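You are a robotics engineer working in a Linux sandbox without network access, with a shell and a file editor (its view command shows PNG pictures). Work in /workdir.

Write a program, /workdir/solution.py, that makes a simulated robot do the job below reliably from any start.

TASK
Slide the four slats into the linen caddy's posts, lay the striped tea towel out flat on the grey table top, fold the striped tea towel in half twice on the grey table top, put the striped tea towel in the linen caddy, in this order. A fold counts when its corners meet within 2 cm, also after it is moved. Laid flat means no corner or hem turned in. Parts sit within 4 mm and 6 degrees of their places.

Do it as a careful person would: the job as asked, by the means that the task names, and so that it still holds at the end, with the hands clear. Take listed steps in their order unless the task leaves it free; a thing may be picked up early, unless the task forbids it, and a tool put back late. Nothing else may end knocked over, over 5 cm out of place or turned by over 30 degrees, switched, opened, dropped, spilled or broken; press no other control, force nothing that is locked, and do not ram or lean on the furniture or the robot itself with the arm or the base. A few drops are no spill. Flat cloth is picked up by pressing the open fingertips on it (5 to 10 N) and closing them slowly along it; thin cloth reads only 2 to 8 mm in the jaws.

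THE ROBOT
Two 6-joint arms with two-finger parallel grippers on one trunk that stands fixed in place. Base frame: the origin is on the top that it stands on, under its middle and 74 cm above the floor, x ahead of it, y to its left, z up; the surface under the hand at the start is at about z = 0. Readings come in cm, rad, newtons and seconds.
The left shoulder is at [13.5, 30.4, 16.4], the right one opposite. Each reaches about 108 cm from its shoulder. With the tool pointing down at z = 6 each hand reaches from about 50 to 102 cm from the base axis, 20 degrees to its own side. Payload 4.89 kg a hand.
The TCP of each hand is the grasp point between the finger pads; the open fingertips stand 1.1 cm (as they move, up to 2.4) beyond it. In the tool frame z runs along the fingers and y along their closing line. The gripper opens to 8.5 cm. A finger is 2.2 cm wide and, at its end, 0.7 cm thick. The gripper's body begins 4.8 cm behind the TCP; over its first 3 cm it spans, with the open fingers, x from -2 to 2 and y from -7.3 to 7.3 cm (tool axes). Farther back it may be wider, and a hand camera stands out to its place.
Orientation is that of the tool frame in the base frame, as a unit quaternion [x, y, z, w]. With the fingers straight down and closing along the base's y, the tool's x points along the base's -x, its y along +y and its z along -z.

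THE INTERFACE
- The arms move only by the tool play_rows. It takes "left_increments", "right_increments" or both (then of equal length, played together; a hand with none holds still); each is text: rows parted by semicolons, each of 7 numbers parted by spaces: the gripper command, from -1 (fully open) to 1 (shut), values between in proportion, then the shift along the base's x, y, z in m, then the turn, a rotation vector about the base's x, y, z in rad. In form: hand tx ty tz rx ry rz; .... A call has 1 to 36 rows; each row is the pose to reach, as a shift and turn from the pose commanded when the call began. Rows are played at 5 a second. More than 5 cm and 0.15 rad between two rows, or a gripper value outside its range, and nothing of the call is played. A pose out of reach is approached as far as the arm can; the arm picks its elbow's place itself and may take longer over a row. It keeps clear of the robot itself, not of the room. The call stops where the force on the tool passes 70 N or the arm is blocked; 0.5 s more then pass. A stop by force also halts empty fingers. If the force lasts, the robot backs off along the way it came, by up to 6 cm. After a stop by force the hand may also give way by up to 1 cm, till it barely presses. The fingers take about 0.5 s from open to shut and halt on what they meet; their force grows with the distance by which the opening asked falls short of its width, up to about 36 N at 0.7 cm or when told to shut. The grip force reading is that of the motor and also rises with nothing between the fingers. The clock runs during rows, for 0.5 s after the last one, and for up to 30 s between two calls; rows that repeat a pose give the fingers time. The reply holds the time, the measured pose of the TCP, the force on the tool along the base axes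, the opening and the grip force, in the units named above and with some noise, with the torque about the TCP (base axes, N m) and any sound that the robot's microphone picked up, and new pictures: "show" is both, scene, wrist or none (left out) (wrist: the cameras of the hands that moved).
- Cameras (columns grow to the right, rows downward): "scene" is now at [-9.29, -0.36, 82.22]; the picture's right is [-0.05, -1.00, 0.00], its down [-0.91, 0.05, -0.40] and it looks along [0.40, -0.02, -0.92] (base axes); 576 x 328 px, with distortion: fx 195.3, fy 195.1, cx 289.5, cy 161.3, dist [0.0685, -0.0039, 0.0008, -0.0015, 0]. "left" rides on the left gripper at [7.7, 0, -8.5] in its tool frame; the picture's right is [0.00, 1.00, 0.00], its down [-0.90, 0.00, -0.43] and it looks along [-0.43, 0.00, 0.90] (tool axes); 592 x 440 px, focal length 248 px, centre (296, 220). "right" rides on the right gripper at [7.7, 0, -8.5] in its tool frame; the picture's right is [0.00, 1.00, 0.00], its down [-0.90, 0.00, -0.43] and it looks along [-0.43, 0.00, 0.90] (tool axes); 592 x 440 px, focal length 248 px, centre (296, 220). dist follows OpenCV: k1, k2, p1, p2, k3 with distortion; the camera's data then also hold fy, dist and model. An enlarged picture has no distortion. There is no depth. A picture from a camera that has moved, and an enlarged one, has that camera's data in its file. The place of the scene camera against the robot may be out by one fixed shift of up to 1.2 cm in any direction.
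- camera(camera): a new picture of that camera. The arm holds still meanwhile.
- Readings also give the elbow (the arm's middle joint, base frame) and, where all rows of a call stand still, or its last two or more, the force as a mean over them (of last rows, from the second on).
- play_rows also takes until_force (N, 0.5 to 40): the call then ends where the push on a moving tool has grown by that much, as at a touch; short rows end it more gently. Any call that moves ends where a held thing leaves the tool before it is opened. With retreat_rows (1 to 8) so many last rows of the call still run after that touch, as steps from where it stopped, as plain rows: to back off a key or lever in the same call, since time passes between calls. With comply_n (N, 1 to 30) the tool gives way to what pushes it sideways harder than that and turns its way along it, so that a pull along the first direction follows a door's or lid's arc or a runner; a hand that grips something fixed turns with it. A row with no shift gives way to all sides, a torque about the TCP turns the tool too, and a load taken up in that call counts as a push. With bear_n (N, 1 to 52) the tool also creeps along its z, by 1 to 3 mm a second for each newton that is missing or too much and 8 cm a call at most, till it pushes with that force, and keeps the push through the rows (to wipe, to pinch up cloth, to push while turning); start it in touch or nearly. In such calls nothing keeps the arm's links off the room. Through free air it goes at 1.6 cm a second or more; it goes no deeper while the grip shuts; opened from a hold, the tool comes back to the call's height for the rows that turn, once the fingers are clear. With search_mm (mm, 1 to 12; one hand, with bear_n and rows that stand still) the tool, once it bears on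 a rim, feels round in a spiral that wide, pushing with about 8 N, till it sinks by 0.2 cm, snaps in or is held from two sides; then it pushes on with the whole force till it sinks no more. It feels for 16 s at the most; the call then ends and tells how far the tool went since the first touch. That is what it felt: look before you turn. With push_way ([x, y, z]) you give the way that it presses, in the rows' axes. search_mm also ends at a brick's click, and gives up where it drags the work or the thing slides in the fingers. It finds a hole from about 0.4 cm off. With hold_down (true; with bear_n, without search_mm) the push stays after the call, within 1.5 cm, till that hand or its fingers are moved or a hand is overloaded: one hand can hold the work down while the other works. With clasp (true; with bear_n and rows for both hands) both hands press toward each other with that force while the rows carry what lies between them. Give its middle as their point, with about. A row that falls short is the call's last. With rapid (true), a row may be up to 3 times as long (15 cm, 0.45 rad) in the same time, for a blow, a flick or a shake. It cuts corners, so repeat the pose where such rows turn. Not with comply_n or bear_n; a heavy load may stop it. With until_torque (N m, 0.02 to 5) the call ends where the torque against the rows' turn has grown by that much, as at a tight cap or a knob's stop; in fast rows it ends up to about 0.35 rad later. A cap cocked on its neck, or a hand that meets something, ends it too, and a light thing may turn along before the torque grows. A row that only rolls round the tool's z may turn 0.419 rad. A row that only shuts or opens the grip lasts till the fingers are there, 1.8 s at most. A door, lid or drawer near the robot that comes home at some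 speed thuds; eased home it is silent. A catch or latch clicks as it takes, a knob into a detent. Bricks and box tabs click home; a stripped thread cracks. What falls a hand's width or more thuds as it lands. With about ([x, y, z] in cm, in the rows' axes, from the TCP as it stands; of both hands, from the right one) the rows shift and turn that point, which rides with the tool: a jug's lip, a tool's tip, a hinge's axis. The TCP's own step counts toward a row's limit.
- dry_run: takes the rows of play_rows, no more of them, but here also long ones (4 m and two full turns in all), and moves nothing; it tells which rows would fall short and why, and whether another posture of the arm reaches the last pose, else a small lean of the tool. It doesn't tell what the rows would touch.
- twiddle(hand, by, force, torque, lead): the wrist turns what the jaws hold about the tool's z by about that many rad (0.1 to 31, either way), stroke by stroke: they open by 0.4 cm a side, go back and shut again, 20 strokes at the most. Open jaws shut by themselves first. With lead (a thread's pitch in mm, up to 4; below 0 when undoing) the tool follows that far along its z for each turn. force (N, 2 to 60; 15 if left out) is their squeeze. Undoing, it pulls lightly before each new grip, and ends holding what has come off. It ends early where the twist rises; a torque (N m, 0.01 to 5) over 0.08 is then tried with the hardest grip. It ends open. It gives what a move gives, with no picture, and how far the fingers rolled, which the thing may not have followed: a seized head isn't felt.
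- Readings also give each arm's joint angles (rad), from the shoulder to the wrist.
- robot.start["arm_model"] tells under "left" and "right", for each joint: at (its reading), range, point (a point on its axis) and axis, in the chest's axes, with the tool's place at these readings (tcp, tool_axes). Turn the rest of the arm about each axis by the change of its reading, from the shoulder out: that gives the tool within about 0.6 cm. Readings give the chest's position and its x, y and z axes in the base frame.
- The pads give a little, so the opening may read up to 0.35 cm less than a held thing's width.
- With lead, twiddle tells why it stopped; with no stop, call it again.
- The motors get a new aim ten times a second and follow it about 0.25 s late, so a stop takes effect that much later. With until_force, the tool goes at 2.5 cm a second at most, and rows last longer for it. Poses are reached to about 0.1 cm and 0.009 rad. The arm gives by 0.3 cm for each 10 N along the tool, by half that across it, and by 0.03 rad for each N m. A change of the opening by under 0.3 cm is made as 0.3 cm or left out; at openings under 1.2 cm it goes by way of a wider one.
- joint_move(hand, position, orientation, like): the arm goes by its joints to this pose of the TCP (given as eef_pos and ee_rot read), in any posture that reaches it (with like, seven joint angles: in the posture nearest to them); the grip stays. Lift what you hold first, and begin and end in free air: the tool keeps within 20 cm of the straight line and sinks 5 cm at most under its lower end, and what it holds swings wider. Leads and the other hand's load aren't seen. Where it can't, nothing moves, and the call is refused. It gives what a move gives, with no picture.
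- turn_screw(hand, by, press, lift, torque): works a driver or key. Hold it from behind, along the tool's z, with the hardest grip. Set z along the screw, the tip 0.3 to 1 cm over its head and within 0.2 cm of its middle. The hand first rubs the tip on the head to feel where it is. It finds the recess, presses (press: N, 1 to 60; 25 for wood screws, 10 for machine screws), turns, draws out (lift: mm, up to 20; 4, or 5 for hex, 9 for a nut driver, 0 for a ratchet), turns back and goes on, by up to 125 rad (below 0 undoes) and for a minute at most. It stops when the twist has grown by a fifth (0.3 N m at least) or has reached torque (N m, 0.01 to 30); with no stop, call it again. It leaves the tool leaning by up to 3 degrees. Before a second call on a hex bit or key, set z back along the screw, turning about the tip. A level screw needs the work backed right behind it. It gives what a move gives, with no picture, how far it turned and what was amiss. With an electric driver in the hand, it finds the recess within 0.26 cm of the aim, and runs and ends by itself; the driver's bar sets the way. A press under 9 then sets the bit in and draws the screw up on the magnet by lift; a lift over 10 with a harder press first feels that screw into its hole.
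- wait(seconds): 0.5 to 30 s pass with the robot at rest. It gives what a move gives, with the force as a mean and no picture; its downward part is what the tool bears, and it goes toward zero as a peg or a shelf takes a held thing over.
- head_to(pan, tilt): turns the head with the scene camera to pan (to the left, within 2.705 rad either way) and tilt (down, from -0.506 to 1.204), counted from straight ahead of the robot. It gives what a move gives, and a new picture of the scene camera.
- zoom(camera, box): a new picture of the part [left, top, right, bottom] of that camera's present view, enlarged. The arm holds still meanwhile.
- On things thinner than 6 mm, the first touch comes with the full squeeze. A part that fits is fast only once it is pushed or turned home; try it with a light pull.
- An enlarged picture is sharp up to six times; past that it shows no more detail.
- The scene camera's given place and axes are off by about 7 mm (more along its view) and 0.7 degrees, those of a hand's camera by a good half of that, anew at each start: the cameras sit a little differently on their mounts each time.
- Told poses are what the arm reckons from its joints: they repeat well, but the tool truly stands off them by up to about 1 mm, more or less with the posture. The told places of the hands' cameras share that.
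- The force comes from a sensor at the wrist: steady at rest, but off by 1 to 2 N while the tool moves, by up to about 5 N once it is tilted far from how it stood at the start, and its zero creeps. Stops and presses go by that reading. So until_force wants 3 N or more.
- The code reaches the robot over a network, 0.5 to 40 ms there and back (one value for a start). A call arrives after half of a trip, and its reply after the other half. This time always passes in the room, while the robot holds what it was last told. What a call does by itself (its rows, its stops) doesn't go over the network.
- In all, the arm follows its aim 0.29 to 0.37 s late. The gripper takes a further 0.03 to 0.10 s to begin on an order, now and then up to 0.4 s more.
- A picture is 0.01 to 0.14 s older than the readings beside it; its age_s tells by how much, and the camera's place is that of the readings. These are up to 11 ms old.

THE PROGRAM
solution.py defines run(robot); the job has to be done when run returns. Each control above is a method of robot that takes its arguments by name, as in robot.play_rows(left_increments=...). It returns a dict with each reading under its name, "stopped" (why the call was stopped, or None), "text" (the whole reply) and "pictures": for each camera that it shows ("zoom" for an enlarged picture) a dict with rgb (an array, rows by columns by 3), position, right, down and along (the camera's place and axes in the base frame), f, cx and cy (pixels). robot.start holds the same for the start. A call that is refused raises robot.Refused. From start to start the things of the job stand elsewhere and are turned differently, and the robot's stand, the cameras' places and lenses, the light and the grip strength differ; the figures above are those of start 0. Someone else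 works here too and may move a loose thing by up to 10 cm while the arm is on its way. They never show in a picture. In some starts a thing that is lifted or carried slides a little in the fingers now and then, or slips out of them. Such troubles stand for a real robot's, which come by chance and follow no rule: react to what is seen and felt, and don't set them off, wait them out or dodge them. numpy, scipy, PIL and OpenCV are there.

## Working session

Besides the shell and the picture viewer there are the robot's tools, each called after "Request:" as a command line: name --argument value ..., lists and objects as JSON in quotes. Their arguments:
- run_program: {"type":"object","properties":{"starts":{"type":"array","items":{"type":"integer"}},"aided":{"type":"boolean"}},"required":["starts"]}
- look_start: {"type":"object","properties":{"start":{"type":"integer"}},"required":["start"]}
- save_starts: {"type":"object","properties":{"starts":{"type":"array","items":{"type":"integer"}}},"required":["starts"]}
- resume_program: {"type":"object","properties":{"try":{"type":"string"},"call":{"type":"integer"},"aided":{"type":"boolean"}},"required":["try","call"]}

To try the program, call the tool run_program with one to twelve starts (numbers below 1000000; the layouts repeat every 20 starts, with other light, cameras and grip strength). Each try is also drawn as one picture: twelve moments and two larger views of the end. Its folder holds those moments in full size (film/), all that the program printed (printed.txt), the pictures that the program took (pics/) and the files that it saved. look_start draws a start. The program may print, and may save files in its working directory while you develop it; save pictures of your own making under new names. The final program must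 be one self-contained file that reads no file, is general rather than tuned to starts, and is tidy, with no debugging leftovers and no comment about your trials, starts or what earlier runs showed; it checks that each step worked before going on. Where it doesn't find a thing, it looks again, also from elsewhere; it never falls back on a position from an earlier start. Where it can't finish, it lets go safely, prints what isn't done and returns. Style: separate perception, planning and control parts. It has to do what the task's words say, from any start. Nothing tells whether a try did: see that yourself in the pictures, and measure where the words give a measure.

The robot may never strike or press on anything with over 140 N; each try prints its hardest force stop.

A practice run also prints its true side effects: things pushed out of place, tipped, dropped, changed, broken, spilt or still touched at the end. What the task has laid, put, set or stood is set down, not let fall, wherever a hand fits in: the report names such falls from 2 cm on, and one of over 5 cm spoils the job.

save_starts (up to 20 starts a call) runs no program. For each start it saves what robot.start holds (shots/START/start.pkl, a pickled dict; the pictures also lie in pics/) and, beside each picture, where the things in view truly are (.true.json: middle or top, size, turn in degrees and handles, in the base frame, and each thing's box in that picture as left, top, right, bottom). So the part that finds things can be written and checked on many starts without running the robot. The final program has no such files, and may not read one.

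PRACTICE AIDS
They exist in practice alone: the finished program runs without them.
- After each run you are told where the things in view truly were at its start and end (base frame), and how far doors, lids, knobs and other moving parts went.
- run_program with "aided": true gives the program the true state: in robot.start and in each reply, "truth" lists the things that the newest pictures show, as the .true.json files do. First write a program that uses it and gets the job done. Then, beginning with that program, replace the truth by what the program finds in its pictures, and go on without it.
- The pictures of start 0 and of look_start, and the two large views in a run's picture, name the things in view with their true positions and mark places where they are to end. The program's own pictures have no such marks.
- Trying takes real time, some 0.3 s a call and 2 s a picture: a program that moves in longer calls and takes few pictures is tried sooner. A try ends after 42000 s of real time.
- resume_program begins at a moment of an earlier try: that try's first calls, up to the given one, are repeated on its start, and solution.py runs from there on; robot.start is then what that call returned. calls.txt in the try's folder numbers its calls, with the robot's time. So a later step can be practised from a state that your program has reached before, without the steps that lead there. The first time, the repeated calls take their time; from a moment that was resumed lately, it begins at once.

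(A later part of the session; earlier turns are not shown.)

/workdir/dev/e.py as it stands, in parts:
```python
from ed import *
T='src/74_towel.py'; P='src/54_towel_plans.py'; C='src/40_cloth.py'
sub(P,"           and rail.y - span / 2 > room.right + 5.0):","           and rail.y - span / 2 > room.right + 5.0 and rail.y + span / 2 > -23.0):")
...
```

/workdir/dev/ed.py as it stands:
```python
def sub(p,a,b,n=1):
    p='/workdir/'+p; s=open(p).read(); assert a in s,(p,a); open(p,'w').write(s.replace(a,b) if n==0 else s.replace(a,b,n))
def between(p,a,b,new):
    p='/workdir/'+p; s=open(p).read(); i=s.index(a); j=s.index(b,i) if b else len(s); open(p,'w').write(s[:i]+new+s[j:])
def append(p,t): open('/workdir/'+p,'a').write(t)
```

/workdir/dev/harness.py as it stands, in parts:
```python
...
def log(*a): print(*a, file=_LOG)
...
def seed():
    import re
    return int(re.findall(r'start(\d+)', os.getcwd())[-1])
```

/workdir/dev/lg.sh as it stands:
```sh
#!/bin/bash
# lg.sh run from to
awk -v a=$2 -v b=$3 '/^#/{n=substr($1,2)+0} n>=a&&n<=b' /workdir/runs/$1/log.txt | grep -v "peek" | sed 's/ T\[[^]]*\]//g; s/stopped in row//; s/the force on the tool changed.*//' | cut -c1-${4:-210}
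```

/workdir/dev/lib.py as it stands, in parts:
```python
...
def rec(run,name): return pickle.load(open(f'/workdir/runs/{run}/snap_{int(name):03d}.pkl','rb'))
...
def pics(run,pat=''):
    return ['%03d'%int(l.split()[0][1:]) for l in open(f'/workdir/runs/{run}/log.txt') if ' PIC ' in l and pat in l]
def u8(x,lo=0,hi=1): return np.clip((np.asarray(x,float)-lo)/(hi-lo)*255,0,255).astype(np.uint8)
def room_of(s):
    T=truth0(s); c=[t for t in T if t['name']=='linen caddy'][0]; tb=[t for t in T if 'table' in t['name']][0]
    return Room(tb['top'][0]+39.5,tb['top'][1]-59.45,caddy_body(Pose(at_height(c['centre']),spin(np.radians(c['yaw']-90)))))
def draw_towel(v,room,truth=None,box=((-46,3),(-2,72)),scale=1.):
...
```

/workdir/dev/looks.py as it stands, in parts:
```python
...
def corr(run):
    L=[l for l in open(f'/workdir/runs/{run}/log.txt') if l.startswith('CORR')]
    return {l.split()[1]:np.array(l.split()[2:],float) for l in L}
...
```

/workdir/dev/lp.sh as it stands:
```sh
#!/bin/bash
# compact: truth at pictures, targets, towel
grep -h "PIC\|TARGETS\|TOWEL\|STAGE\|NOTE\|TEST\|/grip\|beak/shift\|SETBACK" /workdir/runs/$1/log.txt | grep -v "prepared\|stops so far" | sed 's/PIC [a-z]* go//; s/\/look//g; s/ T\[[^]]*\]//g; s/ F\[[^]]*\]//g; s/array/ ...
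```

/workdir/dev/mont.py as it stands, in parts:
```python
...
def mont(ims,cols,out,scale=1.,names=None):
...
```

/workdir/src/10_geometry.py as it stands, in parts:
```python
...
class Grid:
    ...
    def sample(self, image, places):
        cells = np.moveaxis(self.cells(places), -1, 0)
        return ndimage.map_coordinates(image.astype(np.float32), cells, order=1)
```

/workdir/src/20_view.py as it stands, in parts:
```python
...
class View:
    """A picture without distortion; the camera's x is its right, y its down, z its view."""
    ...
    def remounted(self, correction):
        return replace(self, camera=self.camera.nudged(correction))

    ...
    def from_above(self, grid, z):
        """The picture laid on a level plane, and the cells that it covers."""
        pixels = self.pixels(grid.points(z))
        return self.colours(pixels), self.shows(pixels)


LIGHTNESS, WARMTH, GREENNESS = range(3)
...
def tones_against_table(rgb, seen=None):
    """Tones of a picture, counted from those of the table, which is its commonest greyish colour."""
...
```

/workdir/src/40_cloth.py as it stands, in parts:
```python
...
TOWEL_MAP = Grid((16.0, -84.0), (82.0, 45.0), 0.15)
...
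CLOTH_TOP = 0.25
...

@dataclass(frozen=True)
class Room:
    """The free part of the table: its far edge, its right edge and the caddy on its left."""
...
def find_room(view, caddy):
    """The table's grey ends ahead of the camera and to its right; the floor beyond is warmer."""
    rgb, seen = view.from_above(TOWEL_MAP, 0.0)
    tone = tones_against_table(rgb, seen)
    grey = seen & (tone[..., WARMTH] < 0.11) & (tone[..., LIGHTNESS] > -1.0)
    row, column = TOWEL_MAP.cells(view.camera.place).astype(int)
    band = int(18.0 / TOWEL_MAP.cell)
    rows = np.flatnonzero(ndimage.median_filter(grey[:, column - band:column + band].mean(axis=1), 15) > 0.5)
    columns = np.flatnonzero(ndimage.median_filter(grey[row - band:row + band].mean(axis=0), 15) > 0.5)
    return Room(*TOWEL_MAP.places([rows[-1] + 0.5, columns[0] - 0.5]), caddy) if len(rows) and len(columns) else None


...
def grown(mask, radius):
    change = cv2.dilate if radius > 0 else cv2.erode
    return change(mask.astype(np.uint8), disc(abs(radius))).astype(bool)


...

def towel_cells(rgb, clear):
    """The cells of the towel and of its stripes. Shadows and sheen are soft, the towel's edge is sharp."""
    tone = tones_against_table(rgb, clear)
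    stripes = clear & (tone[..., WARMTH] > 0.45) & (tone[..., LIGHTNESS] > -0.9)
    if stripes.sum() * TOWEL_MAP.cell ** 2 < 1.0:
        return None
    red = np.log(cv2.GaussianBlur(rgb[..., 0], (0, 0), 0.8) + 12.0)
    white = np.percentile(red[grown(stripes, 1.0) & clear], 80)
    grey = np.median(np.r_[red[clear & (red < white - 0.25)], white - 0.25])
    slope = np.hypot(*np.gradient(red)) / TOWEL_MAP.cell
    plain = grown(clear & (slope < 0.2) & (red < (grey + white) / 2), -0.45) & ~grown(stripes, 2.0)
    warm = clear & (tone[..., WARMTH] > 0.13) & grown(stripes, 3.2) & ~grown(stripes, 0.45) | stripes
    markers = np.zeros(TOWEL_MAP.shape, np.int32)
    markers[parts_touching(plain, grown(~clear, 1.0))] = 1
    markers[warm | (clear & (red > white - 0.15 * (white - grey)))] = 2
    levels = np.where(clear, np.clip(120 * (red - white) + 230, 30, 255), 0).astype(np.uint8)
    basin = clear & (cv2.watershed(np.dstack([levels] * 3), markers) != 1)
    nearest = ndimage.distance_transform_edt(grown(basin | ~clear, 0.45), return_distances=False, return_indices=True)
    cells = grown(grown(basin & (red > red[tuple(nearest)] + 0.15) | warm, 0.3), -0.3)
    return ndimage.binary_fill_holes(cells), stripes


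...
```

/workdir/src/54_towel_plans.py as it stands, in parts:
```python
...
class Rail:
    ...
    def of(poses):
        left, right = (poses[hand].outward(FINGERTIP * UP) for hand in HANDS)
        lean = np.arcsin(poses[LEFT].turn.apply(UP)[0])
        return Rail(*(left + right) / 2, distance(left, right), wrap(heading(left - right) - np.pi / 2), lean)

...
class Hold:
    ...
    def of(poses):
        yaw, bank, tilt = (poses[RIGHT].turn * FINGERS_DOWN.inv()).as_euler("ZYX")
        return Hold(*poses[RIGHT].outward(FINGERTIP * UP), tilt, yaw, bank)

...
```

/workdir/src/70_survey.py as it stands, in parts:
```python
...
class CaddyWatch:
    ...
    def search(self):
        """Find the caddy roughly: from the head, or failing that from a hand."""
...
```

```bash
cd /workdir; cat > dev/t33.py <<'E'
import sys,glob,re,ast,numpy as np,collections
np.set_printoptions(precision=1,suppress=True,linewidth=200)
D=[]
for run in sorted(glob.glob('/workdir/runs/'+sys.argv[1]+'*')):
    c=None; K=None; seq=''; fresh=True
    for l in open(run+'/log.txt'):
        if l.startswith('KNEAD'): K=ast.literal_eval(l[6:])
        if 'stroke_off/grip' in l: fresh=True; seq+=' '
        if l.startswith('FLAT'): seq+='F' if 'True' in l else 'n'
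        if 'first_hold' in l: seq+='U'
        if 'hem_ends {' in l: seq+='h'
        m=re.search(r'^#(\d+) PIC .*?(\(\[\[.*\))$',l.strip())
        if m: before=c; c=np.array(ast.literal_eval(m.group(2))[0]); n=m.group(1)
        if l.startswith('TOWEL') and K:
            ob=np.array(ast.literal_eval(re.search(r'oblong (\[\[.*?\]\])',l).group(1)))
            i=[int(np.argmin(np.linalg.norm(c[:,:2]-o,axis=1))) for o in ob]
            for k,o in K['over'].items():
                inw=c.mean(0)[:2]-c[i[k],:2]; inw=np.sign(inw)/2**.5
                D.append(dict(run=run[23:],n=n,kind=K['kind'],cl=round(K['closure'],1),dw=K['dwell'],o=round(o,1),k=k,typ=i[k]%2,z0=before[i[k],2],z1=c[i[k],2],fresh=fresh,out=-(c[i[k],:2]-before[i[k],:2])@inw))
            K=None; fresh=False
    print(run[23:],seq)
G=collections.defaultdict(list)
for d in D:
    if d['fresh']: G[d['kind'],d['cl'],d['o']].append(d)
for g in sorted(G): print(g,' | '.join(' '.join('%.1f%s%s'%(d['z1'],'d'*(d['dw']>0),'(in%.1f)'%-d['out'] if d['out']<-0.6 else '') for d in G[g] if d['typ']==t) for t in (0,1)))
E
python3 dev/t33.py 066
```

```text
60 U nh FFFh Fh FFh Fh Fh FFh Fh 
61 U h h h h h nh h nnh 
62 U h Fh Fh Fh Fh Fh FFFh Fh 
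63 U h Fh Fh FFh FFh FFh FFFh Fh 
64 U h Fh Fh nh FFh Fh FFh Fh 
65 U h FFh Fh FFFh nnh Fh FFh Fh FFFh 
66 UU h h FFh Fh FFh nh 
67 U h h FFFh Fh FFnh FFh h h Fh 
68 U h nh Fh FFh Fh FFh Fh Fh 
70 U h nh Fh FFh FFFh FFh FFFh Fh FFFh 
71 U U Fh Fh FFh FFh Fh Fh 
72 U h Fh Fh Fh FFFh FFh Fnh FFFh 
('diag', 0.8, 0.6) 1.0d 1.1d 1.1 0.7d 1.0 1.0 1.0 0.8d 1.0d | 0.4d 0.8d 0.7 0.4d 0.7 0.6 0.6 0.4 1.2 0.8d 0.9d
('diag', 0.8, 0.9) 1.0d 0.7 1.0d 0.9 0.8 1.0 1.0 1.0 | 0.6d 0.9 2.7d 0.8 0.8d
('diag', 0.8, 1.2) 0.7d 0.9d 1.0d 0.9 1.0d | 0.9d 0.7d 0.4 0.3
('diag', 1.3, 0.6) 0.9 0.8d 1.1d | 0.4 0.7d 0.5d
('diag', 1.3, 0.9) 1.0d 0.8 1.0 1.2 0.9 0.5d 1.1d 0.9d | 0.2d 0.4d 0.4 0.8
('diag', 1.3, 1.2) 0.9 1.0d | 0.8 2.4 0.5 0.4d 0.9d
('edge', 1.2, 0.5) 0.7 0.6d 0.8 | 0.7 0.8d 1.0d 0.8
('edge', 1.2, 0.8) 0.7d 0.7d | 0.7 1.1d
('edge', 1.2, 1.1) 0.8d 0.9 0.8 0.8d | 1.1d 0.8d 1.0 1.0d 0.7d
('edge', 2.0, 0.5) 0.7d 0.9d 0.6 0.7 | 0.7d(in2.3) 0.4d 0.1d 0.4d 0.9d 0.6d 1.0d
('edge', 2.0, 0.8) 0.6d 0.6d 0.7d 0.5d 0.6 0.4d 0.6 | 0.2 0.5d 0.8 0.6d 0.8 0.4
('edge', 2.0, 1.1) 0.6 0.6d 0.8 0.6d 0.5d | 1.7d 0.4d 0.9d 1.2
('hem', 1.2, 0.5)  | 0.8 0.7d 0.9d
('hem', 1.2, 0.8)  | 0.8d 0.8d
('hem', 1.2, 1.1) 0.9d 0.9d | 
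('hem', 2.0, 0.5) 0.8 | 0.7d
('hem', 2.0, 0.8) 0.8d 0.4d 0.8 | 0.3 0.8
```

```bash
cd /workdir; cat dev/looks.py | head -30; python3 dev/looks.py 0.42 runs/066_start61; bash dev/lp.sh 066_start61 130 | grep PIC | tail -14 | sed 's/.*overview//'; grep "tighten " runs/066_start61/log.txt | tr '\n' ' '
```

```text
import sys; sys.path.insert(0,'/workdir/dev')
from lib import *
import re
def corr(run):
    L=[l for l in open(f'/workdir/runs/{run}/log.txt') if l.startswith('CORR')]
    return {l.split()[1]:np.array(l.split()[2:],float) for l in L}
if __name__=='__main__':
  scale=float(sys.argv[1]); rows=[]
  for run in sys.argv[2:]:
    run=os.path.basename(run); s=int(run.split('start')[1]); ims=[]
    for p in pics(run,'look/overview'):
        r=rec(run,p); t,im=draw_towel(View.of(r['pic']).remounted(corr(run).get(r['cam'],np.zeros(6))),room_of(s),r['truth'],scale=scale)
        im=np.ascontiguousarray(im); cv2.putText(im,f'{s}:{p}',(2,12),0,.4,(0,255,255)); ims.append(im)
    rows.append(ims)
  n=max(map(len,rows)); n=min(n,int(1600/rows[0][0].shape[1]))
  mont([im for r in rows for im in r+[r[0]*0]*(-len(r)%n)],n,'/workdir/v/a.png')
  > tighten 48.989 (0.1s)   > tighten 41.357 (0.0s)   > tighten 39.843 (0.0s)   > tighten 37.706 (0.0s)   > tighten 38.011 (0.0s)   > tighten 35.282 (0.0s)   > tighten 39.895 (0.0s)   > tighten 42.636 (0.0s)   > tighten 40.960 (0.0s) 
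```

View /workdir/v/a.png

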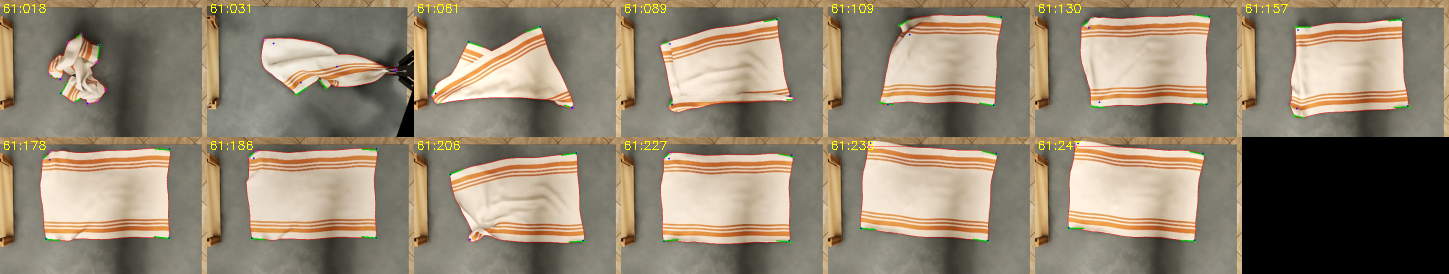

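```bash
cd /workdir; python3 dev/looks.py 0.42 runs/065_start109; ls dev/*.py | tr '\n' ' '; grep -l "Towel.on_table" dev/t*.py
```

```text
dev/base0.py dev/base10.py dev/base11.py dev/base12.py dev/base6.py dev/base7.py dev/base8.py dev/base9.py dev/common.py dev/e.py dev/e1.py dev/e2.py dev/e3.py dev/e4.py dev/e5.py dev/e6.py dev/e7.py dev/e8.py dev/ed.py dev/harness.py dev/lib.py dev/looks.py dev/mont.py dev/peeks.py dev/rep.py dev/slatlog.py dev/smoke.py dev/smoke6.py dev/t1.py dev/t10.py dev/t11.py dev/t12.py dev/t13.py dev/t14.py dev/t15.py dev/t16.py dev/t17.py dev/t18.py dev/t19.py dev/t2.py dev/t20.py dev/t21.py dev/t22.py dev/t23.py dev/t24.py dev/t25.py dev/t26.py dev/t27.py dev/t28.py dev/t29.py dev/t3.py dev/t30.py dev/t31.py dev/t32.py dev/t33.py dev/t4.py dev/t5.py dev/t6.py dev/t7.py dev/t8.py dev/t9.py dev/x1.py dev/x2.py dev/x3.py dev/x4.py dev/x5.py dev/x6.py dev/x7.py dev/x8.py dev/y1.py dev/y2.py dev/y3.py dev/y4.py dev/y5.py dev/y6.py dev/z1.py dev/t22.py
dev/t28.py
```

View /workdir/v/a.png

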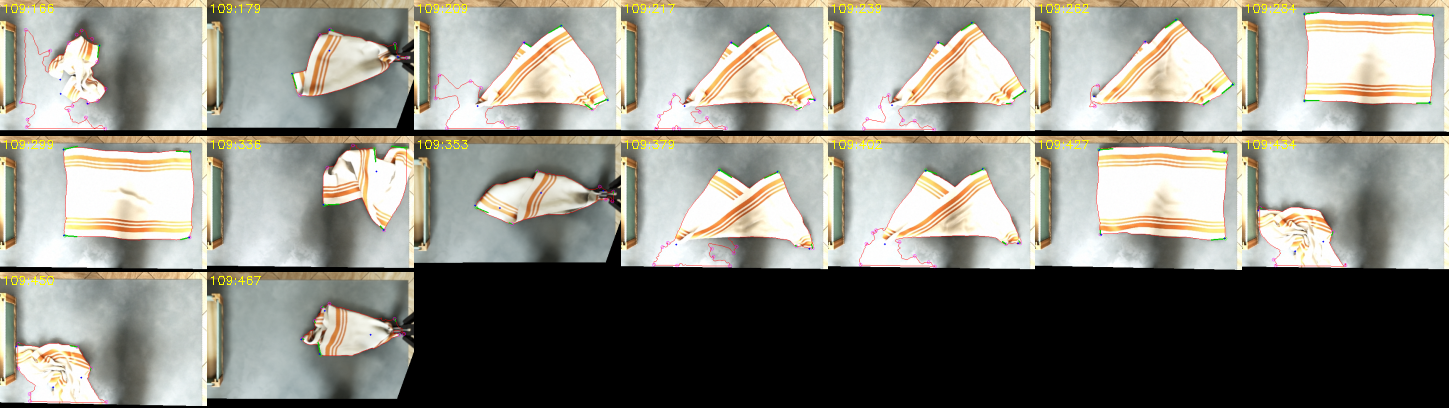

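```bash
cd /workdir/dev; cat t22.py | head -30; cat > t34.py <<'E'
from looks import *
ims=[]
for p in (166,209,402,450):
    run='065_start109'; r=rec(run,p); v=View.of(r['pic']).remounted(corr(run)[r['cam']])
    rgb,seen=v.from_above(TOWEL_MAP,CLOTH_TOP); rgb=rgb[:260,260:560][::-1,::-1]
    ims+= [np.dstack([u8(rgb[...,0],195,255)]*3), np.dstack([u8(cv2.GaussianBlur(rgb[...,0]-rgb[...,2],(0,0),1),-15,25)]*3)]
mont(ims[::2]+ims[1::2],4,'/workdir/v/a.png')
E
python3 t34.py
```

```text
from looks import *
def skew(t):
    C=t.oblong(); ways=[]
    for a,b in zip(C,np.roll(C,-1,0)):
        u=unit(b-a); run=(t.outline-a)@u; off=(t.outline-a)@left_of(u)
        m=(np.abs(off)<2)&(run>3)&(run<distance(a,b)-3)
        ways.append(heading(u)+np.polyfit(run[m],off[m],1)[0])
    return (wrap(ways[0]-ways[1]-np.pi/2)+wrap(ways[2]-ways[3]-np.pi/2))/2*30.8
out={0:[],1:[]}
for run in sorted(glob.glob('/workdir/runs/'+sys.argv[1]+'*')):
    run=os.path.basename(run); s=int(run.split('start')[1])
    for p in pics(run,'look/overview'):
        r=rec(run,p); th=[x for x in r['truth'] or [] if 'own_corners' in x]
        if not th or th[0]['lies_open']<0.95: continue
        t=Towel.on_table(View.of(r['pic']).remounted(corr(run).get(r['cam'],np.zeros(6))),room_of(s))
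        if t is None or np.abs(t.size()-[30.8,46]*2).max()>1.6: continue
        c=np.array(th[0]['own_corners']); i=[int(np.argmin(np.linalg.norm(c[:,:2]-o,axis=1))) for o in t.oblong()]
        out[i[0]%2].append('%.2f%s'%(skew(t),'*' if t.lies_flat() else ''))
for k in out: print(k,' '.join(sorted(out[k],key=lambda x:float(x.strip('*')))))
```

View /workdir/v/a.png

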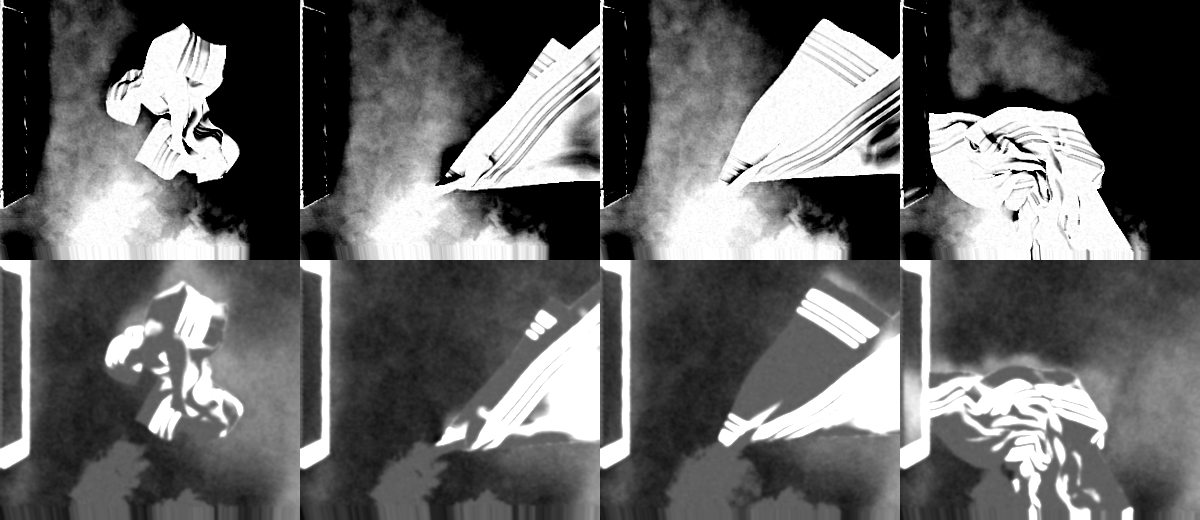

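```bash
cd /workdir; rm -rf old/src_v7; cp -r src old/src_v7; cd dev; cat > e1.py <<'E'
from ed import *
sub('src/40_cloth.py','''    plain = grown(clear & (slope < 0.2) & (red < (grey + white) / 2), -0.45) & ~grown(stripes, 2.0)
''','''    sheen = (tone[..., WARMTH] < 0.02) & (red < white - 0.035)
    plain = grown(clear & (slope < 0.2) & (sheen | (red < (grey + white) / 2)), -0.45) & ~grown(stripes, 2.0)
''')
sub('src/40_cloth.py','markers[warm | (clear & (red > white - 0.15 * (white - grey)))] = 2','markers[warm | (clear & ~sheen & (red > white - 0.15 * (white - grey)))] = 2')
sub('src/40_cloth.py','''    cells = grown(grown(basin & (red > red[tuple(nearest)] + 0.15) | warm, 0.3), -0.3)
''','''    beside = red[tuple(nearest)]
    cells = grown(grown(basin & (red > beside + np.clip((white - beside) / 2, 0.03, 0.15)) | warm, 0.3), -0.3)
''')
E
python3 e1.py; cat > t35.py <<'E'
from looks import *
import lib,random
s=open('/workdir/old/src_v7/40_cloth.py').read(); ns=dict(lib.__dict__); exec(s[s.index('def towel_cells'):s.index('@dataclass(frozen=True)\nclass Corner')],ns); old=ns['towel_cells']; new=lib.towel_cells
ims=[];n=0; random.seed(0)
for run in sorted(glob.glob('/workdir/runs/05[6-9]*')+glob.glob('/workdir/runs/06[56]*')):
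    run=os.path.basename(run); st=int(run.split('start')[1]); P=pics(run,'look/overview')
    for p in (P if st==109 else random.sample(P,min(4,len(P)))):
        r=rec(run,p); v=View.of(r['pic']).remounted(corr(run).get(r['cam'],np.zeros(6))); o=[]
        for f in (old,new): lib.towel_cells=f; o.append(draw_towel(v,room_of(st),None,scale=0.38))
        n+=1
        if o[0][0] and o[1][0] and grown(o[0][0].cells^o[1][0].cells,-0.15).sum()*.0225>1.0:
            im=np.ascontiguousarray(np.vstack([o[0][1],o[1][1]])); cv2.putText(im,f'{st}:{p}',(2,12),0,.4,(0,255,255)); ims.append(im)
print(n,len(ims)); mont(ims[:24],8,'/workdir/v/a.png')
E
time python3 t35.py
```

```text
272 9
real	1m22.597s
user	2m20.080s
sys	0m7.284s
```

View /workdir/v/a.png

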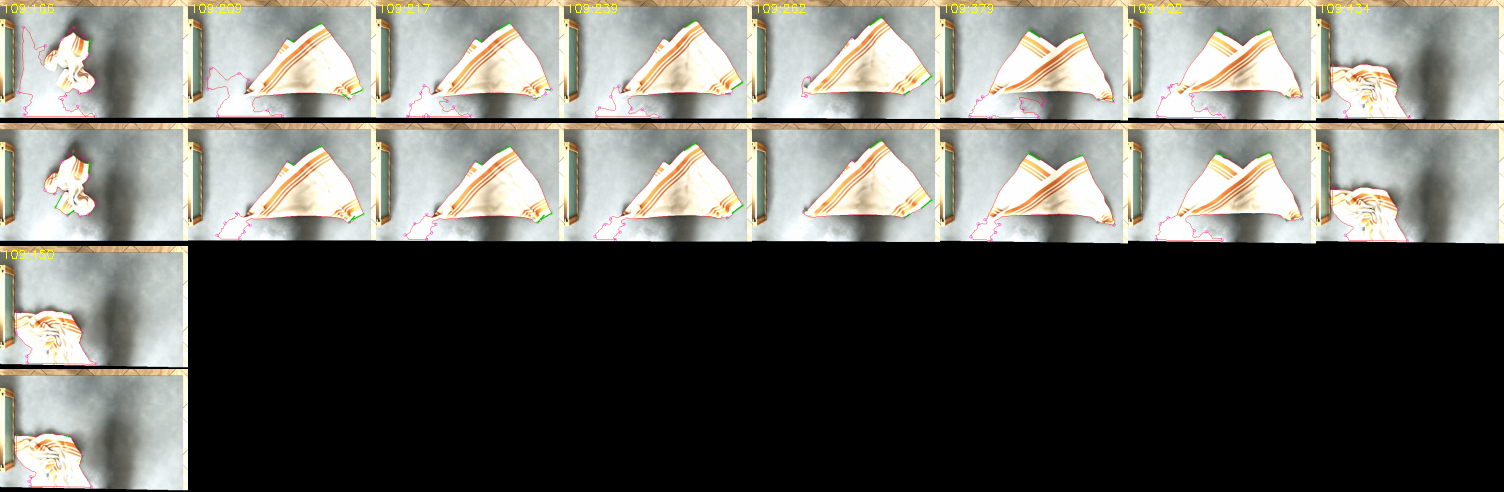

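```bash
cd /workdir; grep -n "STAGE\|SETBACK" runs/065_start109/log.txt | cut -c1-150 | tail -9; bash dev/lg.sh 065_start109 299 336 200 | grep -v "tighten\|touch" | sed 's/t=[0-9.]* //' | head -24
```

```text
167:STAGE slats 163
228:  ! pinch SETBACK a pose is out of reach
#299 PIC right o/spread/smooth_corners/timed/look/overview/look ([[59.5, -21.3, 0.1], [28.9, -21.5, 0.6], [28.1, -66.1, 0.8], [58.7, -66.5, 0.1]], 0.98, 1.1)
TOWEL  area 1.01 size [30.89 45.16 30.88 44.95] uneven 1.3 oblong [[28.8, -21.5], [59.7, -21.4], [58.9, -66.6], [28.0, -66.4]] [([28.1, -66.3], 0.63), ([58.8, -66.5], 1.02), ([59.6, -21.5], 0.96), ([2
  > hem_ends {left: Corner([59.61, -21.54], [0.22, -0.98], [-1.0, -0.02], 0.961, 1.000), right: Corner([58.75, -66.48], [0.04, 1.0], [-1.0, -0.09], 1.017, 1.000)} (0.0s)
#300 go/spread/take_hem/pinch/travel/move/complete | l [58.95, -24.05, 3.95] y-77.2 F[0.2, 0.1, 0.8] op3.6 | r [57.51, -64.15, 3.88] y87.0 F[-0.3, -0.7, 0.3] op3.64 
#307 go/spread/take_hem/pinch/gather | l [58.96, -24.13, 2.56] y-77.2 F[0.3, -1.5, 2.4] op0.16 | r [57.47, -64.12, 2.57] y86.9 F[-1.1, 0.6, 5.0] op0.24 
#308 spread/take_hem/pinch/gather/shift/move/complete | l [58.94, -24.09, 4.34] y-77.2 F[-0.4, -0.4, 0.2] op0.08 | r [57.5, -64.14, 4.41] y86.9 F[-0.1, -0.5, -0.5] op0.24 
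  > pinch True (0.1s)
#309 go/spread/lay_out/move/complete | l [48.01, -11.99, 38.47] y-89.8 F[1.1, -0.4, -0.2] op0.08 | r [47.89, -51.02, 38.43] y89.4 F[0.2, -0.8, -1.3] op0.24 
#326 go/spread/lay_out/carry/lead/complete | l [48.02, -6.38, 38.5] y-89.8 F[0.2, -0.5, -0.2] op0.08 | r [47.84, -56.63, 38.38] y89.4 F[-0.2, -0.7, -1.1] op0.24 
#327 go/spread/lay_out/shake | l [48.12, -6.32, 38.46] y-89.8 F[-0.7, 0.1, 0.5] op0.08 | r [47.85, -56.63, 38.41] y89.3 F[-0.5, -0.4, -1.2] op0.24 
#328 go/spread/lay_out/shake/rest | l [48.04, -6.34, 38.44] y-89.8 F[-0.7, 0.0, 0.2] op0.08 | r [47.83, -56.62, 38.41] y89.4 F[-0.4, -0.4, -1.3] op0.24 
#329 go/spread/lay_out/carry/lead/complete | l [64.88, -10.8, 33.45] y-89.8 F[0.6, 0.4, 1.1] op0.08 | r [64.7, -61.46, 33.43] y89.4 F[-0.3, -0.2, -0.9] op0.24 
#330 go/spread/lay_out/rest | l [64.87, -10.81, 33.47] y-89.8 F[0.6, 0.4, 0.9] op0.08 | r [64.68, -61.48, 33.44] y89.4 F[-0.3, 0.0, -0.7] op0.24 
#331 go/spread/lay_out/carry/lead/complete | l [34.55, -10.78, 2.95] y-89.8 F[1.3, -0.3, 0.3] op0.08 | r [34.4, -61.51, 2.99] y89.3 F[0.6, 0.1, -0.1] op0.24 
#332 go/spread/lay_out/stroke_off/grip | l [34.55, -10.79, 2.95] y-89.8 F[1.0, -0.2, 0.3] op3.6 | r [34.41, -61.5, 2.99] y89.3 F[0.3, 0.1, -0.4] op3.64 
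#333 go/spread/lay_out/stroke_off/lead/complete | l [30.03, -10.77, 6.49] y-89.8 F[0.6, -0.4, -0.1] op3.6 | r [29.83, -61.45, 6.42] y89.3 F[-0.6, -0.2, -0.9] op3.64 
#334 /spread/timed/look/overview/travel/move/complete | l [48.04, 53.83, 30.06] y0.1 F[0.4, -0.3, 0.6] op8.52 | r [49.18, -33.62, 44.47] y-0.6 F[-0.3, 0.0, -1.3] op8.52 
#335 go/spread/timed/look/overview/rest | l [48.04, 53.83, 30.05] y0.1 F[0.4, -0.4, 0.3] op8.52 | r [49.16, -33.65, 44.46] y-0.5 F[-0.5, 0.0, -1.2] op8.52 
#336 PIC right go/spread/timed/look/overview/look ([[51.7, -59.1, 0.1], [39.9, -40.2, 0.5], [58.8, -72.7, -0.7], [30.9, -61.7, 1.5]], 0.43, 4.1)
TOWEL  area 0.71 size [13.5  39.27 43.7  45.43] uneven 12.8 oblong [[39.7, -40.2], [53.2, -41.5], [61.3, -79.9], [17.6, -79.9]] [([59.9, -58.4], 0.95), ([39.6, -40.4], 1.05), ([30.7, -62.0], 0.41)]
  > hem_ends None (0.0s)
  > first_hold [right, Corner([39.64, -40.45], [0.07, -1.0], [1.0, 0.05], 1.050, 1.000)] (0.0s)
```

```bash
cd /workdir; for r in runs/05[6-9]* runs/06[56]*; do s=${r##*start}; echo -n "$s:$(grep -m1 find_room $r/log.txt | sed 's/.*Room(\([0-9]*\..\)[0-9]*, \(-[0-9]*\..\).*/\1,\2/') "; done; echo; cat runs/05[6-9]*/log.txt runs/06[56]*/log.txt | grep "lay_out/shake \|fold_lengthwise/rest\|trail/shake " | grep -o "op0\.[0-9]*" | sort | uniq -c | tr '\n' ' '; cd dev; cat > t36.py <<'E'
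from looks import *
run='065_start109'; r=rec(run,166); v=View.of(r['pic']).remounted(corr(run)[r['cam']])
rgb,seen=v.from_above(TOWEL_MAP,0); tone=tones_against_table(rgb,seen)
grey = seen & (tone[..., WARMTH] < 0.11) & (tone[..., LIGHTNESS] > -1.0)
mont([(rgb[...,::-1]*seen[...,None]).astype(np.uint8)[::-1,600::-1], np.dstack([u8(grey)]*3)[::-1,600::-1]],2,'/workdir/v/a.png',0.7)
E
python3 t36.py
```

```text
40: 41: 42: 43:67.0,-70.9 44:71.9,-60.9 45:66.7,-70.9 46:66.8,-70.9 47:62.0,-70.8 48:67.1,-71.2 49:62.0,-70.8 52: 54:71.9,-71.2 60: 61:66.8,-71.0 62:66.9,-71.0 63:66.7,-70.9 64: 65:66.8,-70.9 66:66.7,-70.9 67:61.9,-75.8 68:66.9,-70.8 69:61.9,-71.1 70:66.8,-70.8 71:66.9,-70.7 72:71.5,-70.7 73:66.7,-70.7 74:71.5,-70.5 75:66.6,-70.5 76:66.6,-70.5 77:66.4,-70.5 78:66.6,-70.8 79:66.6,-70.7 80:66.6,-60.5 81:66.6,-70.5 82:66.6,-70.8 83:66.6,-70.7 84:71.5,-60.8 85:66.6,-70.8 86:66.6,-70.7 87:61.8,-70.7 88:66.6,-70.7 89:61.5,-70.7 90:66.6,-70.5 91:66.7,-70.7 92:71.5,-70.7 93: 94:71.8,-70.7 95:66.4,-70.7 108:66.7,-70.7 109:61.8,-80.3 110:66.7,-70.8 111:66.7,-70.7 112:71.5,-70.7 113:66.4,-70.7 114:71.7,-70.7 115:66.6,-70.5 116:66.7,-70.5 117:66.4,-70.5 118:66.7,-70.7 119:66.6,-70.5 60:66.6,-60.5 61:66.4,-70.7 62:66.6,-70.8 63:66.6,-70.5 64:71.7,-60.6 65:66.6,-70.7 66:66.4,-70.7 67:61.6,-70.7 68:66.6,-70.7 70:66.6,-70.7 71:66.7,-70.5 72:71.7,-70.7 
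      3 op0.07       7 op0.08       2 op0.09       2 op0.12       1 op0.13      17 op0.15      54 op0.16      20 op0.17      43 op0.19      93 op0.2      28 op0.21       1 op0.22     175 op0.23     223 op0.24      33 op0.25      14 op0.26      19 op0.27      48 op0.28      94 op0.29       7 op0.31      22 op0.32       5 op0.33       1 op0.34       5 op0.35       3 op0.36       3 op0.37       4 op0.39       6 op0.4       1 op0.41       2 op0.43       3 op0.44       1 op0.45       1 op0.46       1 op0.48       2 op0.52       1 op0.56       1 op0.59       1 op0.79       1 op0.8       1 op0.93       1 op0.99 
```

View /workdir/v/a.png

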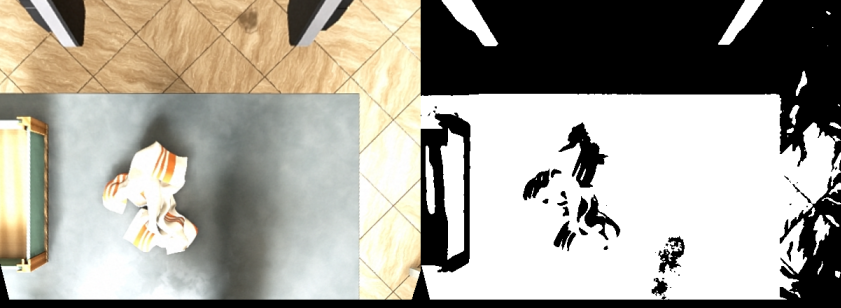

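```bash
cd /workdir; grep -B3 "lay_out/shake .*op0\.\(0[789]\|1[23]\) " runs/05[6-9]*/log.txt runs/06[56]*/log.txt | grep "> tighten" | cut -c1-70; grep "\(fold_lengthwise/rest\|trail/shake \).*op0\.\(0[789]\|1[23]\) " runs/05[6-9]*/log.txt runs/06[56]*/log.txt | sed 's/ T\[[^]]*\]//g' | cut -c1-220; cd dev; cat > e1.py <<'E'
from ed import *
sub('src/40_cloth.py','''the floor beyond is warmer."""''','''the floor beyond is warmer, or washed out."""''')
sub('src/40_cloth.py','''& (tone[..., LIGHTNESS] > -1.0)
    row''','''& (tone[..., LIGHTNESS] > -1.0) & (rgb[..., 0] < 243)
    row''')
E
python3 e1.py; cat > t36.py <<'E'
from looks import *
E=[]
for run in sorted(glob.glob('/workdir/runs/05[7-9]*')+glob.glob('/workdir/runs/06[56]*')):
    run=os.path.basename(run); st=int(run.split('start')[1]); P=pics(run,'look/overview')
    if not P: continue
    r=rec(run,P[0]); v=View.of(r['pic']).remounted(corr(run).get(r['cam'],np.zeros(6))); R=room_of(st); m=find_room(v,R.caddy)
    E.append((st,round(m.far-R.far,1),round(m.right-R.right,1)))
print(' '.join('%d:%.1f,%.1f'%e for e in E))
E
python3 t36.py
```

```text
runs/056_start44/log.txt-  > tighten 51.762 (0.1s)
runs/056_start46/log.txt-  > tighten 49.726 (0.1s)
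runs/057_start71/log.txt-  > tighten 44.772 (0.0s)
runs/058_start75/log.txt-  > tighten 43.862 (0.0s)
runs/058_start78/log.txt-  > tighten 48.895 (0.0s)
runs/058_start82/log.txt-  > tighten 45.601 (0.1s)
runs/059_start88/log.txt-  > tighten 49.848 (0.1s)
runs/065_start109/log.txt-  > tighten 51.308 (0.1s)
runs/065_start109/log.txt-  > tighten 42.561 (0.1s)
runs/065_start110/log.txt-  > tighten 42.473 (0.0s)
runs/065_start113/log.txt-  > tighten 51.425 (0.1s)
runs/065_start115/log.txt-  > tighten 40.981 (0.0s)
runs/066_start67/log.txt-  > tighten 47.734 (0.0s)
runs/066_start70/log.txt-  > tighten 50.238 (0.0s)
runs/066_start71/log.txt-  > tighten 47.999 (0.0s)
61:-0.0,-0.3 62:0.1,-0.4 63:-0.0,-0.1 65:0.1,-0.3 66:0.1,-0.4 67:0.0,-0.3 68:0.1,-0.3 69:0.2,-0.4 70:0.1,-0.3 71:0.3,-0.1 72:0.1,-0.3 73:0.3,-0.3 74:0.1,-0.1 75:0.1,-0.1 76:0.1,-0.1 77:-0.0,-0.1 78:0.1,-0.4 79:0.1,-0.3 80:0.1,-0.1 81:0.1,-0.1 82:0.1,-0.4 83:0.1,-0.3 84:0.1,-0.4 85:0.1,-0.4 86:0.1,-0.3 87:0.3,-0.3 88:0.1,-0.3 89:0.0,-0.3 90:0.1,-0.1 91:0.3,-0.3 92:0.1,-0.3 94:0.4,-0.3 95:-0.0,-0.3 108:0.3,-0.3 109:0.3,-0.6 110:0.3,-0.4 111:0.3,-0.3 112:0.1,-0.3 113:-0.0,-0.3 114:0.2,-0.3 115:0.1,-0.1 116:0.3,-0.1 117:-0.0,-0.1 118:0.3,-0.3 119:0.1,-0.1 60:0.1,-0.1 61:-0.0,-0.3 62:0.1,-0.4 63:0.1,-0.1 64:0.2,-0.2 65:0.1,-0.3 66:-0.0,-0.3 67:0.2,-0.3 68:0.1,-0.3 70:0.1,-0.3 71:0.3,-0.1 72:0.2,-0.3
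```

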